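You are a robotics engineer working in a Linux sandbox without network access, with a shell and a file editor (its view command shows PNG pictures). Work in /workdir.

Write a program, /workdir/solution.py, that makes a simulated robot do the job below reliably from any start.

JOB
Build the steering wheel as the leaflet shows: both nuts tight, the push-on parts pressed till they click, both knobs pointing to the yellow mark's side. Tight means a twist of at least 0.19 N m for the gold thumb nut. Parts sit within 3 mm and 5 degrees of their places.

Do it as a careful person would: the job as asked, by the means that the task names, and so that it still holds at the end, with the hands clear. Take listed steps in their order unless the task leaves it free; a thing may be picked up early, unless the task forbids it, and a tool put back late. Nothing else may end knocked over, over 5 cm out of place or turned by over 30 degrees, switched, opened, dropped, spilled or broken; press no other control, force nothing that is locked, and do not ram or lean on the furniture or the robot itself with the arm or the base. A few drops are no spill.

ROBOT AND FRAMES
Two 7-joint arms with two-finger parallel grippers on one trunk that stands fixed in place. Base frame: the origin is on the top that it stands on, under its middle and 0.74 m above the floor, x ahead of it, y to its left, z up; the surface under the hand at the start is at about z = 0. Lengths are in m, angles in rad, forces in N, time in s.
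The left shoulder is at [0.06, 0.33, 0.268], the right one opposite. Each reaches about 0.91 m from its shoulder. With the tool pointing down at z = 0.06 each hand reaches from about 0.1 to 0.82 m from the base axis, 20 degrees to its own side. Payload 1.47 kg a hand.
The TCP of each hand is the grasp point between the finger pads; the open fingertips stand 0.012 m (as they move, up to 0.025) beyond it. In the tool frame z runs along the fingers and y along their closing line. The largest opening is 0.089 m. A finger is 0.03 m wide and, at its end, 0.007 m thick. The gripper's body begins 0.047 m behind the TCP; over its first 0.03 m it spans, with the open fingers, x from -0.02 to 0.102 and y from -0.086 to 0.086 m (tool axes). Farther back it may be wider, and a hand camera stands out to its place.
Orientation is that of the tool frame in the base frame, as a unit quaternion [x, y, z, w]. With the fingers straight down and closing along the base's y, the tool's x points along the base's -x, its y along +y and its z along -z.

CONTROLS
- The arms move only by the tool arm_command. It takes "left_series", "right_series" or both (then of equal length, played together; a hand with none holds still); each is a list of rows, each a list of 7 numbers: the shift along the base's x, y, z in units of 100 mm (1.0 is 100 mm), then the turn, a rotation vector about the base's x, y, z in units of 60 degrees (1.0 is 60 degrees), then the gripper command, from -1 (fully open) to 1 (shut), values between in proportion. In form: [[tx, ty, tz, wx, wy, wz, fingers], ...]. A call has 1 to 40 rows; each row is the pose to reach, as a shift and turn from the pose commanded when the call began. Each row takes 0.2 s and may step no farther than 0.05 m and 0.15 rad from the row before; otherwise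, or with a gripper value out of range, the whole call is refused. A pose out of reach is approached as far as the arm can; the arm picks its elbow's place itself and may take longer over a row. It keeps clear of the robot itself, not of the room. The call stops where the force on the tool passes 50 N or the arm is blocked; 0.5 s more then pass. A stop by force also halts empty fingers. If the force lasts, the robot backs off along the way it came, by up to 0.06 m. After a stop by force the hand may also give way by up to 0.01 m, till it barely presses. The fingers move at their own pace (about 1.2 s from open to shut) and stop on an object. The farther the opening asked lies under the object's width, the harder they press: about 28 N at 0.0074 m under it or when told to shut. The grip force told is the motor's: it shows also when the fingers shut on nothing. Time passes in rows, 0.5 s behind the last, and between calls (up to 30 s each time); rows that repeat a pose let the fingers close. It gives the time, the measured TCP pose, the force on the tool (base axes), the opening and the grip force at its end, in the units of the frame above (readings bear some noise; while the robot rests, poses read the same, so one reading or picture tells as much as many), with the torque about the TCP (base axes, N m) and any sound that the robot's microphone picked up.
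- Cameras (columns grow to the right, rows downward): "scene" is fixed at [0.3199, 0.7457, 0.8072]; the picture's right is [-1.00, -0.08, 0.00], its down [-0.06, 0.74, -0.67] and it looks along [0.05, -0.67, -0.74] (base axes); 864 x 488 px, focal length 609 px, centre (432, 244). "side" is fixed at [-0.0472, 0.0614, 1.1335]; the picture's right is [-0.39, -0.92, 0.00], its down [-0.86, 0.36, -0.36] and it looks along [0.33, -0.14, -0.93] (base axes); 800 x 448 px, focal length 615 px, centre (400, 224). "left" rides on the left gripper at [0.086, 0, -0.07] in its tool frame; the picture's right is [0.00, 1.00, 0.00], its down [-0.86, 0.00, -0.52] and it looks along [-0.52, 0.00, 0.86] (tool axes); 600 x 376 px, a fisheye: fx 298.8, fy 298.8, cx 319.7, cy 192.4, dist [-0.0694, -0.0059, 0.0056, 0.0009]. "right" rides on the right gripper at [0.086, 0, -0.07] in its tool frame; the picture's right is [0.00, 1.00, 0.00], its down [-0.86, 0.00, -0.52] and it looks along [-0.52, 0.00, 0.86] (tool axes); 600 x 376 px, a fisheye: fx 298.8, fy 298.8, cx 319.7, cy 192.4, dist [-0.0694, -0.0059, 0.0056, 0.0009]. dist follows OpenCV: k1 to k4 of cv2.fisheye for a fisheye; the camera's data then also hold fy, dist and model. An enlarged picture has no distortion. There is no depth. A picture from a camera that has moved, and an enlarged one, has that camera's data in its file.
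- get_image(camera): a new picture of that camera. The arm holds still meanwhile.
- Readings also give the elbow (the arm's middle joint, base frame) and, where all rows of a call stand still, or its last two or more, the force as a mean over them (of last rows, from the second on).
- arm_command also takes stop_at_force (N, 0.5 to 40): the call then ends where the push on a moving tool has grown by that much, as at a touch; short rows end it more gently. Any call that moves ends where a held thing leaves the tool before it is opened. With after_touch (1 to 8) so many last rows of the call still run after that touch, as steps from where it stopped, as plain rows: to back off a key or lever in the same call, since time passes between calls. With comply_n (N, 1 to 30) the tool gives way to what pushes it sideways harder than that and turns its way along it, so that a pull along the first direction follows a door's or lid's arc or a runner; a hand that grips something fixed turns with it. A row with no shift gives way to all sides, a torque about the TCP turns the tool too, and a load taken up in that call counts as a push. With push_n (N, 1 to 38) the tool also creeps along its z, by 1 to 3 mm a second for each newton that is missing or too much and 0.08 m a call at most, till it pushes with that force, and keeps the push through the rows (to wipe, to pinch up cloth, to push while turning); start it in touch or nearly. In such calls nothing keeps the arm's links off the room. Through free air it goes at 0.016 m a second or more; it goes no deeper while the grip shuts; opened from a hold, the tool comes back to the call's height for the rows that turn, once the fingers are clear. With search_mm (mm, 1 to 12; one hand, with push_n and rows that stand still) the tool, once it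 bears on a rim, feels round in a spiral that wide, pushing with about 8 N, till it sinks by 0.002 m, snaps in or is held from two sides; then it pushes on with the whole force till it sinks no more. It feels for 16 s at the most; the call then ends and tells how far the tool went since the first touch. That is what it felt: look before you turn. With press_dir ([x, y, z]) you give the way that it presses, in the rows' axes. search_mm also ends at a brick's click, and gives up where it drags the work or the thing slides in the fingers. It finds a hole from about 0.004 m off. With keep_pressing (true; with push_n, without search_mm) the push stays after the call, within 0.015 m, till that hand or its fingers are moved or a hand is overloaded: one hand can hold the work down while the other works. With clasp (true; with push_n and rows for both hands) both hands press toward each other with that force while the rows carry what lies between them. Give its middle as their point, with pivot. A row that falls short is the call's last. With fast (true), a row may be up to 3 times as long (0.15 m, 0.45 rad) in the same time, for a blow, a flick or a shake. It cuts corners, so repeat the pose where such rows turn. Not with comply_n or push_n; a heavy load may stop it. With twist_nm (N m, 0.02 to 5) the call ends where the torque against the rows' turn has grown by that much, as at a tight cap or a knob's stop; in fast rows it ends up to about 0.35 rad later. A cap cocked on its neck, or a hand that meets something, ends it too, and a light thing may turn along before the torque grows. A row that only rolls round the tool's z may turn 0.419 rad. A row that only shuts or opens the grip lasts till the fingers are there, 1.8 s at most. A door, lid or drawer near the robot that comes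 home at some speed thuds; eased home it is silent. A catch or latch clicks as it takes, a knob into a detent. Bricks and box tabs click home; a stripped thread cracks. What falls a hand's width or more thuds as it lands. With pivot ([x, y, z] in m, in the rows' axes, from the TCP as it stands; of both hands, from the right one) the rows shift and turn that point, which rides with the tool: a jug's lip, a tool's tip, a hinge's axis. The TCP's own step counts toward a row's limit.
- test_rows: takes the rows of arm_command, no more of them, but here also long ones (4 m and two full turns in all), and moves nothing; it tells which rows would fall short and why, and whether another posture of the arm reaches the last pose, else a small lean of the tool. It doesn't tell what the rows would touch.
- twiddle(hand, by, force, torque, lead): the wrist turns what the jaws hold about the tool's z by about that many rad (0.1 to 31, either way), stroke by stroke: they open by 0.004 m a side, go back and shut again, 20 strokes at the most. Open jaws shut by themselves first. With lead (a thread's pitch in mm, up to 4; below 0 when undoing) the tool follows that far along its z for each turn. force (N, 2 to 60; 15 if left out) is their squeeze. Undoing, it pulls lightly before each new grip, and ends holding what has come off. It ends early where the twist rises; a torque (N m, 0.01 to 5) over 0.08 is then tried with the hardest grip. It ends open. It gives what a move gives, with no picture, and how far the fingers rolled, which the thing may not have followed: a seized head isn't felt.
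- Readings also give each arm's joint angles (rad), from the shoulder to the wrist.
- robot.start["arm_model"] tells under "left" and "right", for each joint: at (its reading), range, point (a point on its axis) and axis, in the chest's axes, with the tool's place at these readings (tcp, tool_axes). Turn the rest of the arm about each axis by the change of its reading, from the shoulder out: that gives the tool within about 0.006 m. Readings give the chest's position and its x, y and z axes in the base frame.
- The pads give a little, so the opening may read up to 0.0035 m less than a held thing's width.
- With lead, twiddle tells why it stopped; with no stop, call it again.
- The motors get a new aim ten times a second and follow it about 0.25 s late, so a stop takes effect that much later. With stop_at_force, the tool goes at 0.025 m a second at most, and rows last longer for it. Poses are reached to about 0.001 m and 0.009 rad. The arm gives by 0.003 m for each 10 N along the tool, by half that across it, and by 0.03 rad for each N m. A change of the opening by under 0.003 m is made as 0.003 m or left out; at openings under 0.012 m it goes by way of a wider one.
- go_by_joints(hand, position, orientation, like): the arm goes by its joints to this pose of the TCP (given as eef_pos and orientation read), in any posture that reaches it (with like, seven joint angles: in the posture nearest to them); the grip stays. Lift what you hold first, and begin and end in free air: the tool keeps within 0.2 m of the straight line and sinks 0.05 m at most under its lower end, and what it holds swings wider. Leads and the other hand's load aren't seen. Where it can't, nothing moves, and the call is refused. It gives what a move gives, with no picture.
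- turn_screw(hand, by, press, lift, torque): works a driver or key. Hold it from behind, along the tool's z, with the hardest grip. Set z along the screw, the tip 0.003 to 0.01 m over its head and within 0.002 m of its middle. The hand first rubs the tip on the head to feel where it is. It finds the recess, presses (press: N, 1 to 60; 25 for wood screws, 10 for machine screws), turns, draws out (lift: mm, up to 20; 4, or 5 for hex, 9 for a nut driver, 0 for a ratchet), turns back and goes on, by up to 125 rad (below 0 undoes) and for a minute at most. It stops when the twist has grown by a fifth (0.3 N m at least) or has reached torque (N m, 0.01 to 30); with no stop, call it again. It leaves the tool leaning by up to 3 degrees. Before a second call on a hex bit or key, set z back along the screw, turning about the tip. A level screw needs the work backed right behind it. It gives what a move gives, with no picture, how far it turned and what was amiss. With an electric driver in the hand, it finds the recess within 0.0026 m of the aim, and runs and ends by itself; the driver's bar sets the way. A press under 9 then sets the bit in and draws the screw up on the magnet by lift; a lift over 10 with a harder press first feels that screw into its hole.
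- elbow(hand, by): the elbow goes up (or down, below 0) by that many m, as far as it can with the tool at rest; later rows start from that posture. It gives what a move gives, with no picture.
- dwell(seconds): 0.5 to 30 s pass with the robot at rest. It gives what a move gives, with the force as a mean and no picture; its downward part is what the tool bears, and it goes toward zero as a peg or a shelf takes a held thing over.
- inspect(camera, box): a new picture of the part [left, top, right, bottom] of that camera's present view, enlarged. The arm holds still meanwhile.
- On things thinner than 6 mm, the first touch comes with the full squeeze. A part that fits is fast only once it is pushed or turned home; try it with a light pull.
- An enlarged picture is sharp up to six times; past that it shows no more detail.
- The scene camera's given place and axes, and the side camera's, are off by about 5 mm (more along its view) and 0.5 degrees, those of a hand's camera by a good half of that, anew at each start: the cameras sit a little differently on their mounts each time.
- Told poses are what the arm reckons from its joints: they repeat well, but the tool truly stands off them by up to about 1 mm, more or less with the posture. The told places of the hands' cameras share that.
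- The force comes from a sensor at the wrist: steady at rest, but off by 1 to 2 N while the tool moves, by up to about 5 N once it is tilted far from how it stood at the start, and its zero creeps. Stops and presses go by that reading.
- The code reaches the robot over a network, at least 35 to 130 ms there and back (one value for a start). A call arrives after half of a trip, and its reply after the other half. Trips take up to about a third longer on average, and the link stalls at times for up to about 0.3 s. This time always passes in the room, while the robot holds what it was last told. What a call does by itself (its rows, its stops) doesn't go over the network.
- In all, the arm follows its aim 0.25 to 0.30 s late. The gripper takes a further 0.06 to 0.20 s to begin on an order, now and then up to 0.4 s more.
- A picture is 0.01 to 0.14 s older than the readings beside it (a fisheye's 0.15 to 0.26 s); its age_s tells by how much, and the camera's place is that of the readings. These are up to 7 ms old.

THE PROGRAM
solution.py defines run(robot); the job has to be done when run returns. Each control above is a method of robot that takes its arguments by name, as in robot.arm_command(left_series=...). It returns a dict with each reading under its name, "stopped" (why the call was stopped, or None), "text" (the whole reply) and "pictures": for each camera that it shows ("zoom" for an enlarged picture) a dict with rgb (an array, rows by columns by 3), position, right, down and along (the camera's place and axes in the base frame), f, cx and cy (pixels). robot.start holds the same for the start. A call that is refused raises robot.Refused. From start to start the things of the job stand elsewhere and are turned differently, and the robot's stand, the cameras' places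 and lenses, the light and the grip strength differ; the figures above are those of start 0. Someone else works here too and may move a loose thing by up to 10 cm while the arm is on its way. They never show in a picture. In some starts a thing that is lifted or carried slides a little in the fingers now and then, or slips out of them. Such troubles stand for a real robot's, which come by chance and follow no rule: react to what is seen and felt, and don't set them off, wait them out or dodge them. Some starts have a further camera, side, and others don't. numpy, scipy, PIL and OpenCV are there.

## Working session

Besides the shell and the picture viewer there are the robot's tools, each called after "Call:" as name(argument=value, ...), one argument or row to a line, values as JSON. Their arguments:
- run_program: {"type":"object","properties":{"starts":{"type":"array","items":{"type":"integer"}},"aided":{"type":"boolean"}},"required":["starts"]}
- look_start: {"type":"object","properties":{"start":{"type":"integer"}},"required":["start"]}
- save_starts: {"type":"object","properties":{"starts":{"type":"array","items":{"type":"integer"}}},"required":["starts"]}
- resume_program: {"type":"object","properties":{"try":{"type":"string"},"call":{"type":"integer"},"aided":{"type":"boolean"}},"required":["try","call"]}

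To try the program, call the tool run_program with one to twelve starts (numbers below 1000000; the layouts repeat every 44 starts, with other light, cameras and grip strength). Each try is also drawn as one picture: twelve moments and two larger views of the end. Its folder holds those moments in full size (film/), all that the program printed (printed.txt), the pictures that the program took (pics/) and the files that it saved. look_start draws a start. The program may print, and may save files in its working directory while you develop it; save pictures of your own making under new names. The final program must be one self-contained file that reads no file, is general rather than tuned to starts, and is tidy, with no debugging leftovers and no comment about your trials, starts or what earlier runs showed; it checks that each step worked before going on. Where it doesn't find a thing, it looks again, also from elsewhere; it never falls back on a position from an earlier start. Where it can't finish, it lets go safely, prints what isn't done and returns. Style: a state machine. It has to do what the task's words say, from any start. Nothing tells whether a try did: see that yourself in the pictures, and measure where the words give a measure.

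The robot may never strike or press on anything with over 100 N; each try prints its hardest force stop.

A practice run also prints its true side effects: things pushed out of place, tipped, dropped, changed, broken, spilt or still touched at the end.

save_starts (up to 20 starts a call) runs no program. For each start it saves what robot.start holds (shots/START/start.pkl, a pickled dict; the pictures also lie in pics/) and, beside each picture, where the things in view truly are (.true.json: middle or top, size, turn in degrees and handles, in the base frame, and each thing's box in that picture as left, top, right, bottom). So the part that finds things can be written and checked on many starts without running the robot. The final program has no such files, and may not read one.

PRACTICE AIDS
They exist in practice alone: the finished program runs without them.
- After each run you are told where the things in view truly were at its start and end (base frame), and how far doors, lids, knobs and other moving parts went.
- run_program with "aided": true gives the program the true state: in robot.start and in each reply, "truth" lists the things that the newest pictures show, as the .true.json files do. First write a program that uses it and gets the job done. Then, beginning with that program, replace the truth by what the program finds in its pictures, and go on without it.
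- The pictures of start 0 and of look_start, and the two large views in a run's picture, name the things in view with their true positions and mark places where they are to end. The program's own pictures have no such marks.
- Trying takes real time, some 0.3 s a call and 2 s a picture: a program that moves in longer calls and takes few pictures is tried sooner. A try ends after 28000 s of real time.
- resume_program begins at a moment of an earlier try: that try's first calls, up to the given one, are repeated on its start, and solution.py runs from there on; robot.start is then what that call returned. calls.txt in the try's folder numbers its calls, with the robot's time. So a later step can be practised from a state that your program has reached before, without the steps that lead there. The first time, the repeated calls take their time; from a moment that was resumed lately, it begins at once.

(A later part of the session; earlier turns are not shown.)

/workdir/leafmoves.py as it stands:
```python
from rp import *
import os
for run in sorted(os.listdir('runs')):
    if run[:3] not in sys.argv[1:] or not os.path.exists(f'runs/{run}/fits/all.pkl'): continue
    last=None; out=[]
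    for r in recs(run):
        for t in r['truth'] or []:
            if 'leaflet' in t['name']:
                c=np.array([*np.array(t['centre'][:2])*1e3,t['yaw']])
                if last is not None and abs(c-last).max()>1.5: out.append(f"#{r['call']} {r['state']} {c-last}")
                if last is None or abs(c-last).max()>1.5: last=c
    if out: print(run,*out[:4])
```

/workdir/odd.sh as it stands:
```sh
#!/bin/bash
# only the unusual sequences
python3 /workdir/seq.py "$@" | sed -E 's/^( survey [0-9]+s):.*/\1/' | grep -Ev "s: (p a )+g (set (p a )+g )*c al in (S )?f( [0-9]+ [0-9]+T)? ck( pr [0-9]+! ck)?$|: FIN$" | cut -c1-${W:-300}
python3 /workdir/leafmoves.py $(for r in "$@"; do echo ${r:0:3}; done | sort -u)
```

Call:
run_program(
  starts=[10,20,25,26,48,52,58,65,66,69,74,75],
  aided=true,
)

```text
start 10: the program ran to its end; ended at 384 s after 238 calls; force stops 3, the hardest at 63 N; side effects: none; picture: runs/036_start10/film.png
truly, at the start (base frame, m): green circuit board middle [0.656, 0.437, 0.006], turned -121.0 degrees; aluminium face plate middle [0.416, -0.232, 0.008], turned 5.0 degrees; dash display middle [0.127, 0.221, 0.01], turned 106.0 degrees; shift light bar middle [0.309, 0.146, 0.006], turned -10.0 degrees; gold thumb nut middle [0.295, -0.186, 0.008], turned 177.0 degrees; gold thumb nut middle [0.538, 0.085, 0.008], turned -88.0 degrees; orange knob middle [0.259, -0.454, 0.009], turned -41.0 degrees; purple knob middle [0.53, 0.376, 0.009], turned -6.0 degrees; red button cap middle [0.665, -0.273, 0.007], turned -1.0 degrees; yellow button cap middle [0.253, -0.11, 0.007], turned -159.0 degrees; green button cap middle [0.202, -0.257, 0.007], turned -83.0 degrees; blue button cap middle [0.426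, -0.47, 0.007], turned 150.0 degrees; red hand grip middle [0.457, 0.305, 0.01], turned -86.0 degrees; red hand grip middle [0.462, -0.352, 0.01], turned 77.0 degrees; carbon wheel plate middle [0.381, -0.02, 0.044], turned -90.0 degrees; leaflet middle [0.672, -0.017, 0.133], turned -91.0 degrees
truly, at the end (base frame, m): green circuit board middle [0.379, -0.021, 0.056], turned -90.0 degrees; aluminium face plate middle [0.408, -0.237, 0.008], turned 7.0 degrees; dash display middle [0.127, 0.221, 0.01], turned 106.0 degrees; shift light bar middle [0.423, -0.021, 0.062], turned 90.0 degrees; gold thumb nut middle [0.295, -0.186, 0.008], turned 177.0 degrees; gold thumb nut middle [0.499, 0.067, 0.008], turned 139.0 degrees; orange knob middle [0.259, -0.454, 0.009], turned -41.0 degrees; purple knob middle [0.53, 0.376, 0.009], turned -6.0 degrees; red button cap middle [0.711, -0.436, 0.007], turned 2.0 degrees; yellow button cap middle [0.253, -0.11, 0.007], turned -159.0 degrees; green button cap middle [0.202, -0.257, 0.007], turned -83.0 degrees; blue button cap middle [0.426, -0.47, 0.007], turned 150.0 degrees; red hand grip middle [0.457, 0.305, 0.01], turned -86.0 degrees; red hand grip middle [0.462, -0.352, 0.01], turned 77.0 degrees
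Not mounted: display, face plate, thumb nut, thumb nut, orange knob, purple knob, red cap, yellow cap, green cap, blue cap, hand grip, hand grip

start 20: the program ran to its end; ended at 1074 s after 589 calls; force stops 0; side effects: none; picture: runs/036_start20/film.png
truly, at the start (base frame, m): green circuit board middle [0.464, 0.427, 0.006], turned -176.0 degrees; aluminium face plate middle [0.159, -0.097, 0.008], turned -75.0 degrees; dash display middle [0.251, 0.053, 0.01], turned -75.0 degrees; shift light bar middle [0.512, 0.321, 0.006], turned 157.0 degrees; gold thumb nut middle [0.35, 0.259, 0.008], turned -5.0 degrees; gold thumb nut middle [0.494, -0.044, 0.008], turned 98.0 degrees; orange knob middle [0.31, -0.184, 0.009], turned -164.0 degrees; purple knob middle [0.503, 0.24, 0.009], turned 112.0 degrees; red button cap middle [0.552, -0.081, 0.007], turned -101.0 degrees; yellow button cap middle [0.318, -0.271, 0.007], turned -130.0 degrees; green button cap middle [0.292, -0.341, 0.007], turned -75.0 degrees; blue button cap middle [0.575, -0.302, 0.007], turned 37.0 degrees; red hand grip middle [0.691, 0.422, 0.01], turned 81.0 degrees; red hand grip middle [0.394, -0.17, 0.01], turned 50.0 degrees; carbon wheel plate middle [0.381, 0.03, 0.044], turned -90.0 degrees; leaflet middle [0.678, 0.074, 0.133], turned -89.0 degrees
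truly, at the end (base frame, m): green circuit board middle [0.378, 0.031, 0.056], turned -90.0 degrees; aluminium face plate middle [0.378, 0.031, 0.074], turned -90.0 degrees; dash display middle [0.39, 0.031, 0.062], turned -90.0 degrees; shift light bar middle [0.422, 0.031, 0.062], turned 90.0 degrees; gold thumb nut middle [0.337, 0.096, 0.076], turned -20.0 degrees; gold thumb nut middle [0.338, -0.036, 0.076], turned 122.0 degrees; orange knob middle [0.344, 0.066, 0.08], turned -90.0 degrees; purple knob middle [0.345, -0.004, 0.08], turned -90.0 degrees; red button cap middle [0.413, 0.089, 0.078], turned -47.0 degrees; yellow button cap middle [0.377, 0.089, 0.078], turned -35.0 degrees; green button cap middle [0.414, -0.027, 0.078], turned 11.0 degrees; blue button cap middle [0.378, -0.027, 0.078], turned 115.0 degrees; red hand grip middle [0.377, 0.148, 0.056], turned -90.0 degrees; red hand grip middle [0.378, -0.088, 0.056], turned 91.0 degrees
The steering wheel is built.

start 25: the program ran to its end; ended at 1315 s after 728 calls; force stops 0; side effects: none; picture: runs/036_start25/film.png
truly, at the start (base frame, m): green circuit board middle [0.384, 0.459, 0.006], turned -157.0 degrees; aluminium face plate middle [0.414, -0.289, 0.008], turned 26.0 degrees; dash display middle [0.169, 0.294, 0.01], turned 132.0 degrees; shift light bar middle [0.313, 0.328, 0.006], turned -90.0 degrees; gold thumb nut middle [0.385, 0.225, 0.008], turned -111.0 degrees; gold thumb nut middle [0.277, 0.024, 0.008], turned 75.0 degrees; orange knob middle [0.212, -0.227, 0.009], turned -123.0 degrees; purple knob middle [0.503, 0.211, 0.009], turned 79.0 degrees; red button cap middle [0.259, -0.048, 0.007], turned 155.0 degrees; yellow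 button cap middle [0.508, 0.034, 0.007], turned 19.0 degrees; green button cap middle [0.424, -0.405, 0.007], turned 161.0 degrees; blue button cap middle [0.187, -0.021, 0.007], turned -114.0 degrees; red hand grip middle [0.657, 0.431, 0.01], turned 90.0 degrees; red hand grip middle [0.623, -0.306, 0.01], turned -165.0 degrees; carbon wheel plate middle [0.381, 0.03, 0.044], turned -90.0 degrees; leaflet middle [0.659, 0.147, 0.133], turned -88.0 degrees
truly, at the end (base frame, m): green circuit board middle [0.377, 0.03, 0.056], turned -91.0 degrees; aluminium face plate middle [0.377, 0.031, 0.074], turned -91.0 degrees; dash display middle [0.389, 0.03, 0.062], turned -91.0 degrees; shift light bar middle [0.421, 0.029, 0.062], turned 89.0 degrees; gold thumb nut middle [0.339, 0.097, 0.076], turned -134.0 degrees; gold thumb nut middle [0.336, -0.035, 0.076], turned 116.0 degrees; orange knob middle [0.345, 0.066, 0.08], turned -91.0 degrees; purple knob middle [0.344, -0.004, 0.08], turned -92.0 degrees; red button cap middle [0.415, 0.088, 0.078], turned 109.0 degrees; yellow button cap middle [0.379, 0.089, 0.078], turned 34.0 degrees; green button cap middle [0.412, -0.028, 0.078], turned -102.0 degrees; blue button cap middle [0.376, -0.027, 0.078], turned -114.0 degrees; red hand grip middle [0.381, 0.148, 0.056], turned 89.0 degrees; red hand grip middle [0.375, -0.088, 0.056], turned -91.0 degrees
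The steering wheel is built.

start 26: the program ran to its end; ended at 900 s after 486 calls; force stops 0; side effects: none; picture: runs/036_start26/film.png
truly, at the start (base frame, m): green circuit board middle [0.17, 0.089, 0.006], turned -6.0 degrees; aluminium face plate middle [0.453, -0.34, 0.008], turned -87.0 degrees; dash display middle [0.138, -0.079, 0.01], turned -154.0 degrees; shift light bar middle [0.333, 0.196, 0.006], turned 79.0 degrees; gold thumb nut middle [0.231, -0.246, 0.008], turned 13.0 degrees; gold thumb nut middle [0.249, -0.09, 0.008], turned 170.0 degrees; orange knob middle [0.308, -0.249, 0.009], turned 107.0 degrees; purple knob middle [0.48, -0.048, 0.009], turned 75.0 degrees; red button cap middle [0.412, -0.562, 0.007], turned 142.0 degrees; yellow button cap middle [0.151, -0.175, 0.007], turned -147.0 degrees; green button cap middle [0.415, -0.503, 0.007], turned -155.0 degrees; blue button cap middle [0.314, -0.475, 0.007], turned 71.0 degrees; red hand grip middle [0.408, 0.138, 0.01], turned 2.0 degrees; red hand grip middle [0.623, -0.435, 0.01], turned -65.0 degrees; carbon wheel plate middle [0.381, -0.07, 0.044], turned -90.0 degrees; leaflet middle [0.649, -0.128, 0.133], turned -88.0 degrees
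truly, at the end (base frame, m): green circuit board middle [0.378, -0.07, 0.056], turned -91.0 degrees; aluminium face plate middle [0.377, -0.07, 0.074], turned -91.0 degrees; dash display middle [0.39, -0.071, 0.062], turned -91.0 degrees; shift light bar middle [0.422, -0.071, 0.062], turned 89.0 degrees; gold thumb nut middle [0.339, -0.004, 0.077], turned 10.0 degrees; gold thumb nut middle [0.337, -0.135, 0.077], turned 112.0 degrees; orange knob middle [0.345, -0.034, 0.08], turned -90.0 degrees; purple knob middle [0.551, -0.101, 0.01], turned -101.0 degrees; red button cap middle [0.412, -0.562, 0.007], turned 142.0 degrees; yellow button cap middle [0.151, -0.175, 0.007], turned -147.0 degrees; green button cap middle [0.415, -0.503, 0.007], turned -155.0 degrees; blue button cap middle [0.314, -0.475, 0.007], turned 71.0 degrees; red hand grip middle [0.408, 0.138, 0.01], turned 2.0 degrees; red hand grip middle [0.623, -0.435, 0.01], turned -65.0 degrees
Not mounted: purple knob, red cap, yellow cap, green cap, blue cap, hand grip, hand grip

start 48: the program ran to its end; ended at 1263 s after 739 calls; force stops 3, the hardest at 62 N; side effects: none; picture: runs/036_start48/film.png
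truly, at the start (base frame, m): green circuit board middle [0.231, 0.288, 0.006], turned 1.0 degrees; aluminium face plate middle [0.417, -0.524, 0.008], turned 152.0 degrees; dash display middle [0.404, 0.177, 0.01], turned -132.0 degrees; shift light bar middle [0.266, 0.153, 0.006], turned -166.0 degrees; gold thumb nut middle [0.139, -0.253, 0.008], turned 95.0 degrees; gold thumb nut middle [0.267, -0.314, 0.008], turned 66.0 degrees; orange knob middle [0.67, -0.416, 0.009], turned -110.0 degrees; purple knob middle [0.53, 0.342, 0.009], turned 23.0 degrees; red button cap middle [0.234, -0.174, 0.007], turned 77.0 degrees; yellow button cap middle [0.229, -0.136, 0.007], turned -109.0 degrees; green button cap middle [0.49, -0.186, 0.007], turned -11.0 degrees; blue button cap middle [0.484, -0.318, 0.007], turned 23.0 degrees; red hand grip middle [0.376, 0.432, 0.01], turned 78.0 degrees; red hand grip middle [0.433, -0.256, 0.01], turned 78.0 degrees; carbon wheel plate middle [0.331, -0.07, 0.044], turned -90.0 degrees; leaflet middle [0.633, -0.054, 0.133], turned -89.0 degrees
truly, at the end (base frame, m): green circuit board middle [0.328, -0.069, 0.056], turned -90.0 degrees; aluminium face plate middle [0.328, -0.07, 0.074], turned -91.0 degrees; dash display middle [0.34, -0.069, 0.062], turned -90.0 degrees; shift light bar middle [0.372, -0.07, 0.062], turned -91.0 degrees; gold thumb nut middle [0.288, -0.004, 0.076], turned 115.0 degrees; gold thumb nut middle [0.287, -0.136, 0.077], turned 149.0 degrees; orange knob middle [0.295, -0.034, 0.08], turned -90.0 degrees; purple knob middle [0.294, -0.104, 0.08], turned -90.0 degrees; red button cap middle [0.364, -0.012, 0.078], turned 75.0 degrees; yellow button cap middle [0.328, -0.012, 0.078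], turned -111.0 degrees; green button cap middle [0.363, -0.128, 0.078], turned -13.0 degrees; blue button cap middle [0.327, -0.128, 0.078], turned 40.0 degrees; red hand grip middle [0.328, 0.048, 0.056], turned 90.0 degrees; red hand grip middle [0.327, -0.188, 0.056], turned 90.0 degrees
The steering wheel is built.

start 52: the program ran to its end; ended at 1222 s after 676 calls; force stops 5, the hardest at 55 N; side effects: none; picture: runs/036_start52/film.png
truly, at the start (base frame, m): green circuit board middle [0.27, 0.303, 0.006], turned 140.0 degrees; aluminium face plate middle [0.344, -0.356, 0.008], turned 136.0 degrees; dash display middle [0.513, 0.049, 0.01], turned -60.0 degrees; shift light bar middle [0.73, 0.303, 0.006], turned -99.0 degrees; gold thumb nut middle [0.486, 0.189, 0.008], turned -107.0 degrees; gold thumb nut middle [0.148, -0.081, 0.008], turned -178.0 degrees; orange knob middle [0.511, -0.307, 0.009], turned -71.0 degrees; purple knob middle [0.424, 0.433, 0.009], turned -47.0 degrees; red button cap middle [0.505, -0.203, 0.007], turned 57.0 degrees; yellow button cap middle [0.269, 0.021, 0.007], turned 88.0 degrees; green button cap middle [0.488, -0.486, 0.007], turned 119.0 degrees; blue button cap middle [0.392, -0.547, 0.007], turned 96.0 degrees; red hand grip middle [0.375, 0.144, 0.01], turned -74.0 degrees; red hand grip middle [0.633, -0.393, 0.01], turned -44.0 degrees; carbon wheel plate middle [0.381, -0.07, 0.044], turned -90.0 degrees; leaflet middle [0.672, -0.083, 0.133], turned -90.0 degrees
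truly, at the end (base frame, m): green circuit board middle [0.377, -0.069, 0.056], turned -89.0 degrees; aluminium face plate middle [0.377, -0.069, 0.074], turned -90.0 degrees; dash display middle [0.389, -0.069, 0.062], turned -89.0 degrees; shift light bar middle [0.421, -0.069, 0.062], turned -89.0 degrees; gold thumb nut middle [0.337, -0.004, 0.076], turned 165.0 degrees; gold thumb nut middle [0.338, -0.136, 0.077], turned 140.0 degrees; orange knob middle [0.344, -0.035, 0.08], turned -90.0 degrees; purple knob middle [0.344, -0.105, 0.08], turned -90.0 degrees; red button cap middle [0.413, -0.011, 0.078], turned 102.0 degrees; yellow button cap middle [0.377, -0.011, 0.078], turned 69.0 degrees; green button cap middle [0.413, -0.127, 0.078], turned -149.0 degrees; blue button cap middle [0.377, -0.127, 0.078], turned -140.0 degrees; red hand grip middle [0.377, 0.048, 0.056], turned -90.0 degrees; red hand grip middle [0.378, -0.188, 0.056], turned -90.0 degrees
The steering wheel is built.

start 58: the program ran to its end; ended at 1261 s after 682 calls; force stops 0; side effects: none; picture: runs/036_start58/film.png
truly, at the start (base frame, m): green circuit board middle [0.433, 0.203, 0.006], turned 71.0 degrees; aluminium face plate middle [0.405, -0.365, 0.008], turned -117.0 degrees; dash display middle [0.252, 0.287, 0.01], turned -98.0 degrees; shift light bar middle [0.587, 0.339, 0.006], turned -170.0 degrees; gold thumb nut middle [0.126, 0.117, 0.008], turned 69.0 degrees; gold thumb nut middle [0.309, 0.153, 0.008], turned 48.0 degrees; orange knob middle [0.525, -0.356, 0.009], turned 25.0 degrees; purple knob middle [0.437, 0.325, 0.009], turned -137.0 degrees; red button cap middle [0.227, -0.013, 0.007], turned -68.0 degrees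; yellow button cap middle [0.248, -0.255, 0.007], turned 162.0 degrees; green button cap middle [0.07, -0.203, 0.007], turned -149.0 degrees; blue button cap middle [0.232, -0.41, 0.007], turned 50.0 degrees; red hand grip middle [0.68, 0.278, 0.01], turned -1.0 degrees; red hand grip middle [0.596, -0.528, 0.01], turned -70.0 degrees; carbon wheel plate middle [0.381, -0.07, 0.044], turned -90.0 degrees; leaflet middle [0.653, -0.022, 0.133], turned -97.0 degrees
truly, at the end (base frame, m): green circuit board middle [0.378, -0.07, 0.056], turned -93.0 degrees; aluminium face plate middle [0.379, -0.07, 0.074], turned -93.0 degrees; dash display middle [0.39, -0.07, 0.062], turned -93.0 degrees; shift light bar middle [0.422, -0.072, 0.062], turned 88.0 degrees; gold thumb nut middle [0.335, -0.134, 0.076], turned 20.0 degrees; gold thumb nut middle [0.341, -0.002, 0.076], turned 39.0 degrees; orange knob middle [0.347, -0.034, 0.08], turned -93.0 degrees; purple knob middle [0.344, -0.104, 0.08], turned -93.0 degrees; red button cap middle [0.417, -0.014, 0.078], turned -113.0 degrees; yellow button cap middle [0.382, -0.012, 0.078], turned 175.0 degrees; green button cap middle [0.412, -0.13, 0.078], turned -166.0 degrees; blue button cap middle [0.376, -0.128, 0.078], turned 133.0 degrees; red hand grip middle [0.384, 0.048, 0.056], turned -93.0 degrees; red hand grip middle [0.372, -0.188, 0.056], turned -93.0 degrees
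The steering wheel is built.

start 65: the program ran to its end; ended at 592 s after 344 calls; force stops 0; side effects: none; picture: runs/036_start65/film.png
truly, at the start (base frame, m): green circuit board middle [0.323, 0.499, 0.006], turned 64.0 degrees; aluminium face plate middle [0.257, -0.307, 0.008], turned 58.0 degrees; dash display middle [0.162, 0.013, 0.01], turned 143.0 degrees; shift light bar middle [0.206, 0.189, 0.006], turned 168.0 degrees; gold thumb nut middle [0.327, -0.101, 0.008], turned 54.0 degrees; gold thumb nut middle [0.448, -0.037, 0.008], turned 29.0 degrees; orange knob middle [0.504, -0.121, 0.009], turned 14.0 degrees; purple knob middle [0.421, 0.322, 0.009], turned 141.0 degrees; red button cap middle [0.472, -0.234, 0.007], turned -144.0 degrees; yellow button cap middle [0.225, -0.043, 0.007], turned 100.0 degrees; green button cap middle [0.174, -0.125, 0.007], turned -101.0 degrees; blue button cap middle [0.384, -0.125, 0.007], turned -85.0 degrees; red hand grip middle [0.182, 0.309, 0.01], turned -100.0 degrees; red hand grip middle [0.262, -0.159, 0.01], turned 99.0 degrees; carbon wheel plate middle [0.332, 0.08, 0.044], turned -90.0 degrees; leaflet middle [0.618, 0.159, 0.133], turned -93.0 degrees
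truly, at the end (base frame, m): green circuit board middle [0.328, 0.081, 0.056], turned -90.0 degrees; aluminium face plate middle [0.257, -0.307, 0.008], turned 58.0 degrees; dash display middle [0.462, 0.073, 0.021], turned 60.0 degrees; shift light bar middle [0.372, 0.081, 0.062], turned 91.0 degrees; gold thumb nut middle [0.327, -0.101, 0.008], turned 54.0 degrees; gold thumb nut middle [0.448, -0.037, 0.008], turned 29.0 degrees; orange knob middle [0.504, -0.121, 0.009], turned 14.0 degrees; purple knob middle [0.421, 0.322, 0.009], turned 141.0 degrees; red button cap middle [0.472, -0.234, 0.007], turned -144.0 degrees; yellow button cap middle [0.225, -0.043, 0.007], turned 100.0 degrees; green button cap middle [0.174, -0.125, 0.007], turned -101.0 degrees; blue button cap middle [0.384, -0.125, 0.007], turned -85.0 degrees; red hand grip middle [0.182, 0.309, 0.01], turned -100.0 degrees; red hand grip middle [0.262, -0.159, 0.01], turned 99.0 degrees
Not mounted: display, face plate, thumb nut, thumb nut, orange knob, purple knob, red cap, yellow cap, green cap, blue cap, hand grip, hand grip

start 66: the program ran to its end; ended at 1316 s after 707 calls; force stops 0; side effects: none; picture: runs/036_start66/film.png
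truly, at the start (base frame, m): green circuit board middle [0.339, 0.351, 0.006], turned -32.0 degrees; aluminium face plate middle [0.528, -0.567, 0.008], turned 45.0 degrees; dash display middle [0.158, 0.012, 0.01], turned 77.0 degrees; shift light bar middle [0.369, 0.168, 0.006], turned 18.0 degrees; gold thumb nut middle [0.507, 0.141, 0.008], turned -3.0 degrees; gold thumb nut middle [0.244, 0.166, 0.008], turned -50.0 degrees; orange knob middle [0.268, -0.366, 0.009], turned -122.0 degrees; purple knob middle [0.58, 0.378, 0.009], turned -62.0 degrees; red button cap middle [0.299, -0.254, 0.007], turned -28.0 degrees; yellow button cap middle [0.257, -0.02, 0.007], turned 42.0 degrees; green button cap middle [0.215, -0.122, 0.007], turned -25.0 degrees; blue button cap middle [0.25, -0.467, 0.007], turned -32.0 degrees; red hand grip middle [0.505, -0.025, 0.01], turned 175.0 degrees; red hand grip middle [0.341, -0.37, 0.01], turned 11.0 degrees; carbon wheel plate middle [0.381, -0.07, 0.044], turned -90.0 degrees; leaflet middle [0.647, 0.047, 0.133], turned -88.0 degrees
truly, at the end (base frame, m): green circuit board middle [0.378, -0.071, 0.056], turned -91.0 degrees; aluminium face plate middle [0.378, -0.071, 0.074], turned -91.0 degrees; dash display middle [0.39, -0.071, 0.062], turned -91.0 degrees; shift light bar middle [0.422, -0.071, 0.062], turned -91.0 degrees; gold thumb nut middle [0.337, -0.136, 0.076], turned -32.0 degrees; gold thumb nut middle [0.339, -0.004, 0.076], turned -16.0 degrees; orange knob middle [0.345, -0.035, 0.08], turned -91.0 degrees; purple knob middle [0.344, -0.105, 0.08], turned -90.0 degrees; red button cap middle [0.414, -0.013, 0.078], turned -42.0 degrees; yellow button cap middle [0.378, -0.013, 0.078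], turned 42.0 degrees; green button cap middle [0.413, -0.129, 0.078], turned -31.0 degrees; blue button cap middle [0.377, -0.129, 0.078], turned 101.0 degrees; red hand grip middle [0.38, 0.048, 0.056], turned -91.0 degrees; red hand grip middle [0.376, -0.188, 0.056], turned 89.0 degrees
The steering wheel is built.

start 69: the program ran to its end; ended at 633 s after 291 calls; force stops 0; side effects: none; picture: runs/036_start69/film.png
truly, at the start (base frame, m): green circuit board middle [0.384, 0.459, 0.006], turned -157.0 degrees; aluminium face plate middle [0.414, -0.289, 0.008], turned 26.0 degrees; dash display middle [0.169, 0.294, 0.01], turned 132.0 degrees; shift light bar middle [0.313, 0.328, 0.006], turned -90.0 degrees; gold thumb nut middle [0.385, 0.225, 0.008], turned -111.0 degrees; gold thumb nut middle [0.277, 0.024, 0.008], turned 75.0 degrees; orange knob middle [0.212, -0.227, 0.009], turned -123.0 degrees; purple knob middle [0.503, 0.211, 0.009], turned 79.0 degrees; red button cap middle [0.259, -0.048, 0.007], turned 155.0 degrees; yellow button cap middle [0.508, 0.034, 0.007], turned 19.0 degrees; green button cap middle [0.424, -0.406, 0.007], turned 161.0 degrees; blue button cap middle [0.187, -0.021, 0.007], turned -114.0 degrees; red hand grip middle [0.657, 0.431, 0.01], turned 90.0 degrees; red hand grip middle [0.623, -0.307, 0.01], turned -165.0 degrees; leaflet middle [0.659, 0.147, 0.133], turned -88.0 degrees; carbon wheel plate middle [0.382, 0.03, 0.044], turned -90.0 degrees
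truly, at the end (base frame, m): green circuit board middle [0.378, 0.031, 0.056], turned -89.0 degrees; aluminium face plate middle [0.414, -0.289, 0.008], turned 26.0 degrees; dash display middle [0.169, 0.294, 0.01], turned 132.0 degrees; shift light bar middle [0.422, 0.032, 0.062], turned 90.0 degrees; gold thumb nut middle [0.385, 0.225, 0.008], turned -111.0 degrees; gold thumb nut middle [0.277, 0.024, 0.008], turned 75.0 degrees; orange knob middle [0.212, -0.227, 0.009], turned -123.0 degrees; purple knob middle [0.503, 0.211, 0.009], turned 79.0 degrees; red button cap middle [0.259, -0.048, 0.007], turned 155.0 degrees; yellow button cap middle [0.508, 0.034, 0.007], turned 19.0 degrees; green button cap middle [0.424, -0.406, 0.007], turned 161.0 degrees; blue button cap middle [0.187, -0.021, 0.007], turned -114.0 degrees; red hand grip middle [0.653, 0.536, 0.01], turned 87.0 degrees; red hand grip middle [0.623, -0.307, 0.01], turned -165.0 degrees
Not mounted: display, face plate, thumb nut, thumb nut, orange knob, purple knob, red cap, yellow cap, green cap, blue cap, hand grip, hand grip

start 74: the program ran to its end; ended at 1708 s after 856 calls; force stops 6, the hardest at 72 N; side effects: none; picture: runs/036_start74/film.png
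truly, at the start (base frame, m): green circuit board middle [0.35, 0.207, 0.006], turned 1.0 degrees; aluminium face plate middle [0.371, -0.259, 0.008], turned -159.0 degrees; dash display middle [0.449, 0.065, 0.01], turned 111.0 degrees; shift light bar middle [0.381, 0.355, 0.006], turned 38.0 degrees; gold thumb nut middle [0.181, -0.18, 0.008], turned -177.0 degrees; gold thumb nut middle [0.134, 0.189, 0.008], turned 110.0 degrees; orange knob middle [0.604, -0.309, 0.009], turned 39.0 degrees; purple knob middle [0.635, 0.238, 0.009], turned -125.0 degrees; red button cap middle [0.51, -0.411, 0.007], turned 94.0 degrees; yellow button cap middle [0.523, -0.312, 0.007], turned 105.0 degrees; green button cap middle [0.224, -0.042, 0.007], turned 60.0 degrees; blue button cap middle [0.221, -0.358, 0.007], turned -47.0 degrees; red hand grip middle [0.276, 0.411, 0.01], turned -161.0 degrees; red hand grip middle [0.368, -0.496, 0.01], turned -102.0 degrees; leaflet middle [0.608, -0.056, 0.133], turned -91.0 degrees; carbon wheel plate middle [0.331, -0.02, 0.044], turned -90.0 degrees
truly, at the end (base frame, m): green circuit board middle [0.328, -0.019, 0.056], turned -90.0 degrees; aluminium face plate middle [0.328, -0.019, 0.074], turned -90.0 degrees; dash display middle [0.34, -0.019, 0.062], turned -90.0 degrees; shift light bar middle [0.372, -0.019, 0.062], turned -90.0 degrees; gold thumb nut middle [0.288, -0.086, 0.077], turned 111.0 degrees; gold thumb nut middle [0.288, 0.046, 0.076], turned 112.0 degrees; orange knob middle [0.295, 0.016, 0.08], turned -89.0 degrees; purple knob middle [0.295, -0.054, 0.08], turned -91.0 degrees; red button cap middle [0.364, 0.038, 0.078], turned 46.0 degrees; yellow button cap middle [0.328, 0.039, 0.078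], turned -139.0 degrees; green button cap middle [0.363, -0.078, 0.078], turned 27.0 degrees; blue button cap middle [0.327, -0.077, 0.078], turned 14.0 degrees; red hand grip middle [0.276, 0.411, 0.01], turned -161.0 degrees; red hand grip middle [0.368, -0.496, 0.01], turned -102.0 degrees
Not mounted: hand grip, hand grip

start 75: the program ran to its end; ended at 1023 s after 524 calls; force stops 5, the hardest at 65 N; side effects: none; picture: runs/036_start75/film.png
truly, at the start (base frame, m): green circuit board middle [0.354, 0.198, 0.006], turned 167.0 degrees; aluminium face plate middle [0.513, -0.482, 0.008], turned 31.0 degrees; dash display middle [0.291, 0.333, 0.01], turned -88.0 degrees; shift light bar middle [0.17, 0.265, 0.006], turned -139.0 degrees; gold thumb nut middle [0.122, -0.111, 0.008], turned -154.0 degrees; gold thumb nut middle [0.477, 0.09, 0.008], turned -93.0 degrees; orange knob middle [0.425, -0.363, 0.009], turned 80.0 degrees; purple knob middle [0.582, 0.341, 0.009], turned -137.0 degrees; red button cap middle [0.49, -0.295, 0.007], turned 155.0 degrees; yellow button cap middle [0.236, -0.289, 0.007], turned 79.0 degrees; green button cap middle [0.584, -0.262, 0.007], turned 1.0 degrees; blue button cap middle [0.273, -0.205, 0.007], turned -126.0 degrees; red hand grip middle [0.401, 0.402, 0.01], turned -179.0 degrees; red hand grip middle [0.389, -0.198, 0.01], turned 95.0 degrees; carbon wheel plate middle [0.331, -0.02, 0.044], turned -90.0 degrees; leaflet middle [0.615, 0.004, 0.133], turned -86.0 degrees
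truly, at the end (base frame, m): green circuit board middle [0.328, -0.02, 0.056], turned -91.0 degrees; aluminium face plate middle [0.328, -0.02, 0.074], turned -92.0 degrees; dash display middle [0.34, -0.02, 0.062], turned -91.0 degrees; shift light bar middle [0.372, -0.021, 0.062], turned -92.0 degrees; gold thumb nut middle [0.286, -0.085, 0.076], turned -171.0 degrees; gold thumb nut middle [0.29, 0.047, 0.076], turned -110.0 degrees; orange knob middle [0.296, 0.016, 0.08], turned -91.0 degrees; purple knob middle [0.294, -0.054, 0.08], turned -92.0 degrees; red button cap middle [0.366, 0.037, 0.078], turned -104.0 degrees; yellow button cap middle [0.33, 0.038, 0.078], turned 106.0 degrees; green button cap middle [0.624, -0.441, 0.007], turned -13.0 degrees; blue button cap middle [0.273, -0.205, 0.007], turned -126.0 degrees; red hand grip middle [0.401, 0.402, 0.01], turned -179.0 degrees; red hand grip middle [0.389, -0.198, 0.01], turned 95.0 degrees
Not mounted: green cap, blue cap, hand grip, hand grip
```

```bash
cd /workdir; W=420 ./odd.sh $(ls runs | grep ^036); for r in $(ls runs | grep ^036); do echo $r; grep -E "RAISED|REFUSED" runs/$r/log.txt | cut -c1-130 | sort | uniq -c; done
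```

```text
## 036_start10
 survey 124s
 light bar 121s: p a g set p a g set REF REF REF p a g c al in f ck pr 20! ck
 display: p a [approach,travel,swing,conclude] BLK p a [approach,travel,swing,conclude] BLK p a FIND <z21 t90/0 e740> p a p a p a [approach,move,follow,command,conclude] BLK p a p a [approach,travel,swing,conclude] BLK p a p FIN
## 036_start20
 survey 114s
 circuit board 52s: p a FIND <z6 t0/0 e1> p a g c al in f ck
 light bar 74s: p a g set p a g c al in f ck pr !! ck
 face plate 56s: p a g DROP FIND <z8 t0/0 e1> p a g c al in f ck
## 036_start25
 survey 115s
 display 123s: p a g set DROP FIND <z10 t0/0 e2> p a g set p a g c al in f ck pr 30! ck
 thumb nut 224s: p a g c DROP FIND <z8 t0/0 e1> p a g c al in S- f 17 15 0T ck
 orange knob 78s: p a FIND <z9 t0/0 e1> p a g c al in f ck pr 30! ck
 hand grip 100s: p a g c al in S f ck pr ck p a p a g c al in S f ck pr 20! ck
## 036_start26
 survey 120s
 purple knob: p a g set p a g [grasp] BLK p a [approach,travel,swing,conclude] BLK p a g [grasp] BLK p a g [grasp] BLK p a [approach,travel,swing,conclude] BLK p a g set p a g set p a g set p FIN
## 036_start48
 survey 132s
 circuit board 124s: p a g set [set_down,bring,follow,command,conclude] BLK set [set_down,bring,follow,command,conclude] BLK set [set_down,bring,follow,command,conclude] BLK set [set_down,bring,follow,command,conclude] BLK set [set_down,bring,follow,command,conclude] BLK set [set_down,bring,follow,command,conclude] BLK set [set_down,bring,follow,command,conclude] BLK set FIND <z6 t0/0 e2> p a g c DROP FIND <z6 t0/0 e
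 light bar 102s: p a g set REF REF p a g c al in S f ck pr ck
 thumb nut 191s: p a g set p a g c al in S- f 20 11T ck
 thumb nut 207s: p a g set p a g c al in S- al in S f 19 12T ck
## 036_start52
 survey 109s
 light bar 176s: p a [approach,travel,swing,conclude] BLK p a [approach,travel,swing,conclude] BLK p a [approach,travel,swing,conclude] BLK p a [approach,move,follow,command,conclude] BLK p a g [grasp] BLK p a g [grasp] BLK p a g set p a g set p a g c al in f ck pr 20! ck
 display 80s: p a [approach,travel,swing,conclude] BLK p a FIND <z10 t0/0 e1> p a g c al in f ck pr 20! ck
## 036_start58
 survey 132s
 thumb nut 194s: p a g c al in S f 18 15 0T ck
 hand grip 69s: p a g c al in S- f ck pr 38! ck
## 036_start65
 survey 156s
 display: p a FIND <z10 t0/0 e0> p a g c DROP FIND <z10 t180/180 e0> p a g set REF REF REF REF p a g set p a g [grasp] BLK p a g [grasp] BLK p a g set p a g [grasp] BLK p a g c DROP FIND <z21 t90/90 e1> p FIN
## 036_start66
 survey 125s
 light bar 123s: p a p a g set p a g set p a g c al in S f ck pr ck
 thumb nut 281s: p a g c al in S- f 2 ck FIND <z80 t25/30 e2> p a p a g c al in S f 18 13T ck
 hand grip 109s: p a g set p a g [grasp] BLK p a g c al in S f ck pr 30! ck
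## 036_start69
 survey 139s
 light bar 128s: p a g set p a g set p a g c al in S f ck pr ck
 display: p a p a p a p a FIND <z81 t88/0 e379> p a FIND <z71 t104/0 e353> p a p a p a FIND <z66 t100/0 e413> p a FIND <z10 t0/0 e4> p FIN
## 036_start74
 survey 129s
 purple knob 137s: p a [approach,travel,swing,conclude] BLK p a [approach,travel,swing,conclude] BLK p a [approach,travel,swing,conclude] BLK p a [approach,travel,swing,conclude] BLK p a [approach,travel,swing,conclude] BLK p a [approach,travel,swing,conclude] BLK p a FIND <z9 t0/0 e1> p a p a g c al in S f ck pr 30! ck
 red cap 214s: p a FIND <z6 t0/0 e3> p a FIND <z6 t0/0 e2> p a g c al in S- al in S- al in S- [insert] BLK set [set_down,bring,follow,command,conclude] BLK set [set_down,bring,follow,command,conclude] BLK set FIND <z10 t90/90 e1> p a g set p a g c al in S f ck pr 20! ck
 yellow cap 52s: p a FIND <z6 t0/0 e3> p a g c al in f ck pr 30! ck
 hand grip: p a g [grasp] BLK p a FIND <z10 t0/0 e1> p a FIND FIN
## 036_start75
 survey 134s
 light bar 117s: p a g set p a g set REF p a g c al in f ck pr 20! ck
 green cap: p a FIND <z6 t0/0 e2> p a [approach,travel,swing,conclude] BLK p a [approach,travel,swing,conclude] BLK p a [approach,travel,swing,conclude] BLK p a [approach,travel,swing,conclude] BLK p a [approach,travel,swing,conclude] BLK p a FIND <z-5 t0/0 e13> p a [approach,travel,swing,conclude] BLK p a g [grasp] BLK p FIN
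036_start10 #109 ALIGN [ -54. -214.   28.] #201 APPROACH [ 86.  29. -27.] #218 APPROACH [9. 3. 0.] #226 APPROACH [ -8. -15.   0.]
036_start20 #566 ALIGN [ -73. -142.   21.]
036_start25 #655 APPROACH [ 1. -3.  0.] #668 ALIGN [-173. -235.   -4.] #677 CHECK [12. -2.  3.] #717 CHECK [ 7. -3.  2.]
036_start26 #381 SET_DOWN [31. -3. -4.] #388 APPROACH [24. -3.  2.] #399 APPROACH [-1. 40.  0.] #427 APPROACH [0. 7. 0.]
036_start48 #138 SET_DOWN [ 21. -21.  -1.] #459 ALIGN [-1. 33.  0.]
036_start52 #144 APPROACH [-38. 136. -28.] #149 APPROACH [-9. -4.  0.] #152 APPROACH [ 0. -5.  0.] #160 APPROACH [  0. -12.   0.]
036_start58 #622 ALIGN [ -79. -159.   19.] #657 ALIGN [-36. 191. -14.]
036_start65 #264 SET_DOWN [28.  7.  5.] #274 APPROACH [ 8.  0. -2.] #282 APPROACH [  0. -20.   0.]
036_start66 #433 ALIGN [  17. -129.    6.] #619 SET_DOWN [34. -9. -6.] #649 ALIGN [ 2.  0. -1.]
036_start69 #181 ALIGN [-15.  40.  -4.] #207 APPROACH [ 49. -28.  -1.] #214 APPROACH [11. 26.  3.] #222 APPROACH [-18. 124.  -3.]
036_start74 #337 APPROACH [0. 5. 1.] #341 APPROACH [1. 3. 0.] #352 ALIGN [-35. 182.  -9.] #395 APPROACH [   3. -111.  -21.]
036_start75 #360 ALIGN [ -20. -172.   13.] #472 APPROACH [ 59.  -6. -17.] #503 APPROACH [-38.  -9.  16.] #507 FIND [-17.  -4.   0.]
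036_start10
      3     REFUSED go_by_joints it found no way there; nothing moved
      3    RAISED Blocked ['approach:1861', 'travel:1518', 'swing:1042', 'conclude:974']
      1    RAISED Blocked ['approach:1865', 'move:996', 'follow:990', 'command:978', 'conclude:974']
036_start20
      1    RAISED Dropped ['grasp:1895', 'move:996', 'follow:990', 'command:978', 'conclude:972']
036_start25
      1    RAISED Dropped ['carry:1934', 'bring:1902', 'follow:990', 'command:978', 'conclude:972']
      1    RAISED Dropped ['set_down:1909', 'bring:1902', 'follow:990', 'command:978', 'conclude:972']
036_start26
      2    RAISED Blocked ['approach:1861', 'travel:1518', 'swing:1042', 'conclude:974']
      3    RAISED Blocked ['grasp:1885']
036_start48
      2     REFUSED go_by_joints it found no way there; nothing moved
      7    RAISED Blocked ['set_down:1909', 'bring:1902', 'follow:990', 'command:978', 'conclude:974']
      1    RAISED Dropped ['carry:1934', 'bring:1902', 'follow:990', 'command:978', 'conclude:972']
036_start52
      4    RAISED Blocked ['approach:1861', 'travel:1518', 'swing:1042', 'conclude:974']
      1    RAISED Blocked ['approach:1865', 'move:996', 'follow:990', 'command:978', 'conclude:974']
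      2    RAISED Blocked ['grasp:1885']
036_start58
036_start65
      4     REFUSED go_by_joints it found no way there; nothing moved
      3    RAISED Blocked ['grasp:1885']
      2    RAISED Dropped ['carry:1934', 'bring:1903', 'travel:1518', 'swing:1042', 'conclude:972']
036_start66
      1    RAISED Blocked ['grasp:1885']
036_start69
036_start74
      6    RAISED Blocked ['approach:1861', 'travel:1518', 'swing:1042', 'conclude:974']
      1    RAISED Blocked ['grasp:1885']
      1    RAISED Blocked ['insert:1985']
      2    RAISED Blocked ['set_down:1909', 'bring:1902', 'follow:990', 'command:978', 'conclude:974']
036_start75
      1     REFUSED go_by_joints it found no way there; nothing moved
      6    RAISED Blocked ['approach:1861', 'travel:1518', 'swing:1042', 'conclude:974']
      1    RAISED Blocked ['grasp:1885']
```

```bash
cd /workdir && for r in $(ls runs | grep ^036); do echo $r; grep -B2 -iE "passed 50|passes 50|overload|backed off|force on the tool (passed|reached|rose|was|went)|blocked" runs/$r/log.txt | grep -v "RAISED\|== BLOCKED" | sed 's/q\[[^]]*\]//' | grep -iE "stopped" | grep -v "changed by" | cut -c1-260 | head -6; done
```

```text
036_start10
    195 t290 go_b0 r [ 624.1 -111.7  134.2] y-178.1 l-8.6 g49.9 F[-1.5  0.3  3. ]   stopped (right hand): the force on the tool passed its limit at 63 N (the readings are from after the stop); the commanded pose is now the measured on
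    219 t349 arm_2 r [ 644.  -290.8  119.1] y179.9 l5.4 g50.6 F[-3.7  0.6  3.3]   stopped in row 2 (right hand): the force on the tool passed its limit at 55 N (the readings are from after the stop); the commanded pose is now the me
    227 t366 go_b0 r [ 642.6 -296.3  136.6] y109.6 l-1.2 g50.6 F[-3.4  1.3  1.8]   stopped (right hand): the force on the tool passed its limit at 50 N (the readings are from after the stop); the commanded pose is now the measured on
036_start20
036_start25
036_start26
036_start48
    111 t157 arm_32 l [534.1  95.2  82.7] y-175.5 l-8.3 g12.4 F[-3.7 -0.6  1.9]   stopped in row 31 (left hand): the force on the tool passed its limit at 61 N (the readings are from after the stop); the commanded pose is now the me
    117 t165 arm_5 l [545.9  75.7  84.8] y-173.2 l-1.2 g12.4 F[-3.8  0.   2.2]   stopped in row 5 (left hand): the force on the tool passed its limit at 62 N (the readings are from after the stop); the commanded pose is now the mea
    129 t179 arm_5 l [545.7  75.2  84. ] y-172.9 l0.7 g12.4 F[-1.6 -0.1  1.3]   stopped in row 5 (left hand): the force on the tool passed its limit at 50 N (the readings are from after the stop); the commanded pose is now the mea
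036_start52
    135 t179 go_b0 l [629.1  78.2  96.4] y-157.9 l24.5 g51.3 F[-4.9  0.5  0.7]   stopped (left hand): the force on the tool passed its limit at 55 N (the readings are from after the stop); the commanded pose is now the measured one
    137 t182 go_b0 l [654.5 118.5 140.8] y-122.3 l5.3 g51.3 F[-1.7 -1.   3.3]   stopped (left hand): the force on the tool passed its limit at 50 N (the readings are from after the stop); the commanded pose is now the measured one
    139 t186 go_b0 l [671.1 161.3 157.5] y-145.7 l29.5 g50.4 F[-3.4  0.2  3.7]   stopped (left hand): the force on the tool passed its limit at 50 N (the readings are from after the stop); the commanded pose is now the measured one
    145 t197 arm_2 l [719.7 316.7  78.6] y-11.5 l-36.1 g72.3 F[ 0.8  0.4 -1. ]   stopped in row 2 (left hand): the force on the tool passed its limit at 50 N (the readings are from after the stop); the commanded pose is now the mea
    243 t361 go_b0 r [559.4 -15.4 161.2] y-157.7 l1.0 g54.9 F[ 0.8 -1.   0.3]   stopped (right hand): the force on the tool passed its limit at 50 N (the readings are from after the stop); the commanded pose is now the measured on
036_start58
036_start65
036_start66
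036_start69
036_start74
    374 t787 go_b0 l [640.  242.4 132.4] y55.3 l-0.2 g50.0 F[-2.9  0.   2.3]   stopped (left hand): the force on the tool passed its limit at 50 N (the readings are from after the stop); the commanded pose is now the measured one
    377 t798 go_b0 l [634.8 240.1 153. ] y-129.1 l1.8 g51.2 F[-3.1  0.1  2.8]   stopped (left hand): the force on the tool passed its limit at 72 N (the readings are from after the stop); the commanded pose is now the measured one
    380 t806 go_b0 l [627.4 241.6 138.2] y27.1 l0.1 g50.8 F[-4.7  1.2  5.3]   stopped (left hand): the force on the tool passed its limit at 59 N (the readings are from after the stop); the commanded pose is now the measured one
    382 t810 go_b0 l [631.1 235.8 153.1] y45.3 l-0.6 g50.8 F[-2.3  0.2  3.7]   stopped (left hand): the force on the tool passed its limit at 60 N (the readings are from after the stop); the commanded pose is now the measured one
    385 t819 go_b0 l [622.1 235.  139.8] y-131.0 l0.8 g51.7 F[-3.6  0.9  4.6]   stopped (left hand): the force on the tool passed its limit at 59 N (the readings are from after the stop); the commanded pose is now the measured one
    388 t829 go_b0 l [629.6 240.2 135.8] y25.0 l-0.0 g51.7 F[-3.1  0.4  4. ]   stopped (left hand): the force on the tool passed its limit at 55 N (the readings are from after the stop); the commanded pose is now the measured one
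036_start75
    488 t974 go_b0 r [ 602.9 -386.6  145.7] y135.1 l-0.1 g50.4 F[-5.2 -1.5  6.7]   stopped (right hand): the force on the tool passed its limit at 50 N (the readings are from after the stop); the commanded pose is now the measured on
    490 t977 go_b0 r [ 618.6 -396.   163.5] y113.5 l1.8 g50.8 F[-6.8  1.4  5.2]   stopped (right hand): the force on the tool passed its limit at 65 N (the readings are from after the stop); the commanded pose is now the measured on
    492 t980 go_b0 r [ 621.3 -401.8  164.5] y88.1 l-0.4 g50.8 F[-5.7  0.1  5.7]   stopped (right hand): the force on the tool passed its limit at 50 N (the readings are from after the stop); the commanded pose is now the measured on
    494 t982 go_b0 r [ 619.9 -404.9  157.2] y72.5 l-1.4 g51.2 F[-3.1 -0.3  1.6]   stopped (right hand): the force on the tool passed its limit at 50 N (the readings are from after the stop); the commanded pose is now the measured on
    497 t989 go_b0 r [ 609.  -407.5  136.5] y-163.7 l3.9 g50.4 F[-4.4 -2.5  6.2]   stopped (right hand): the force on the tool passed its limit at 54 N (the readings are from after the stop); the commanded pose is now the measured on
```

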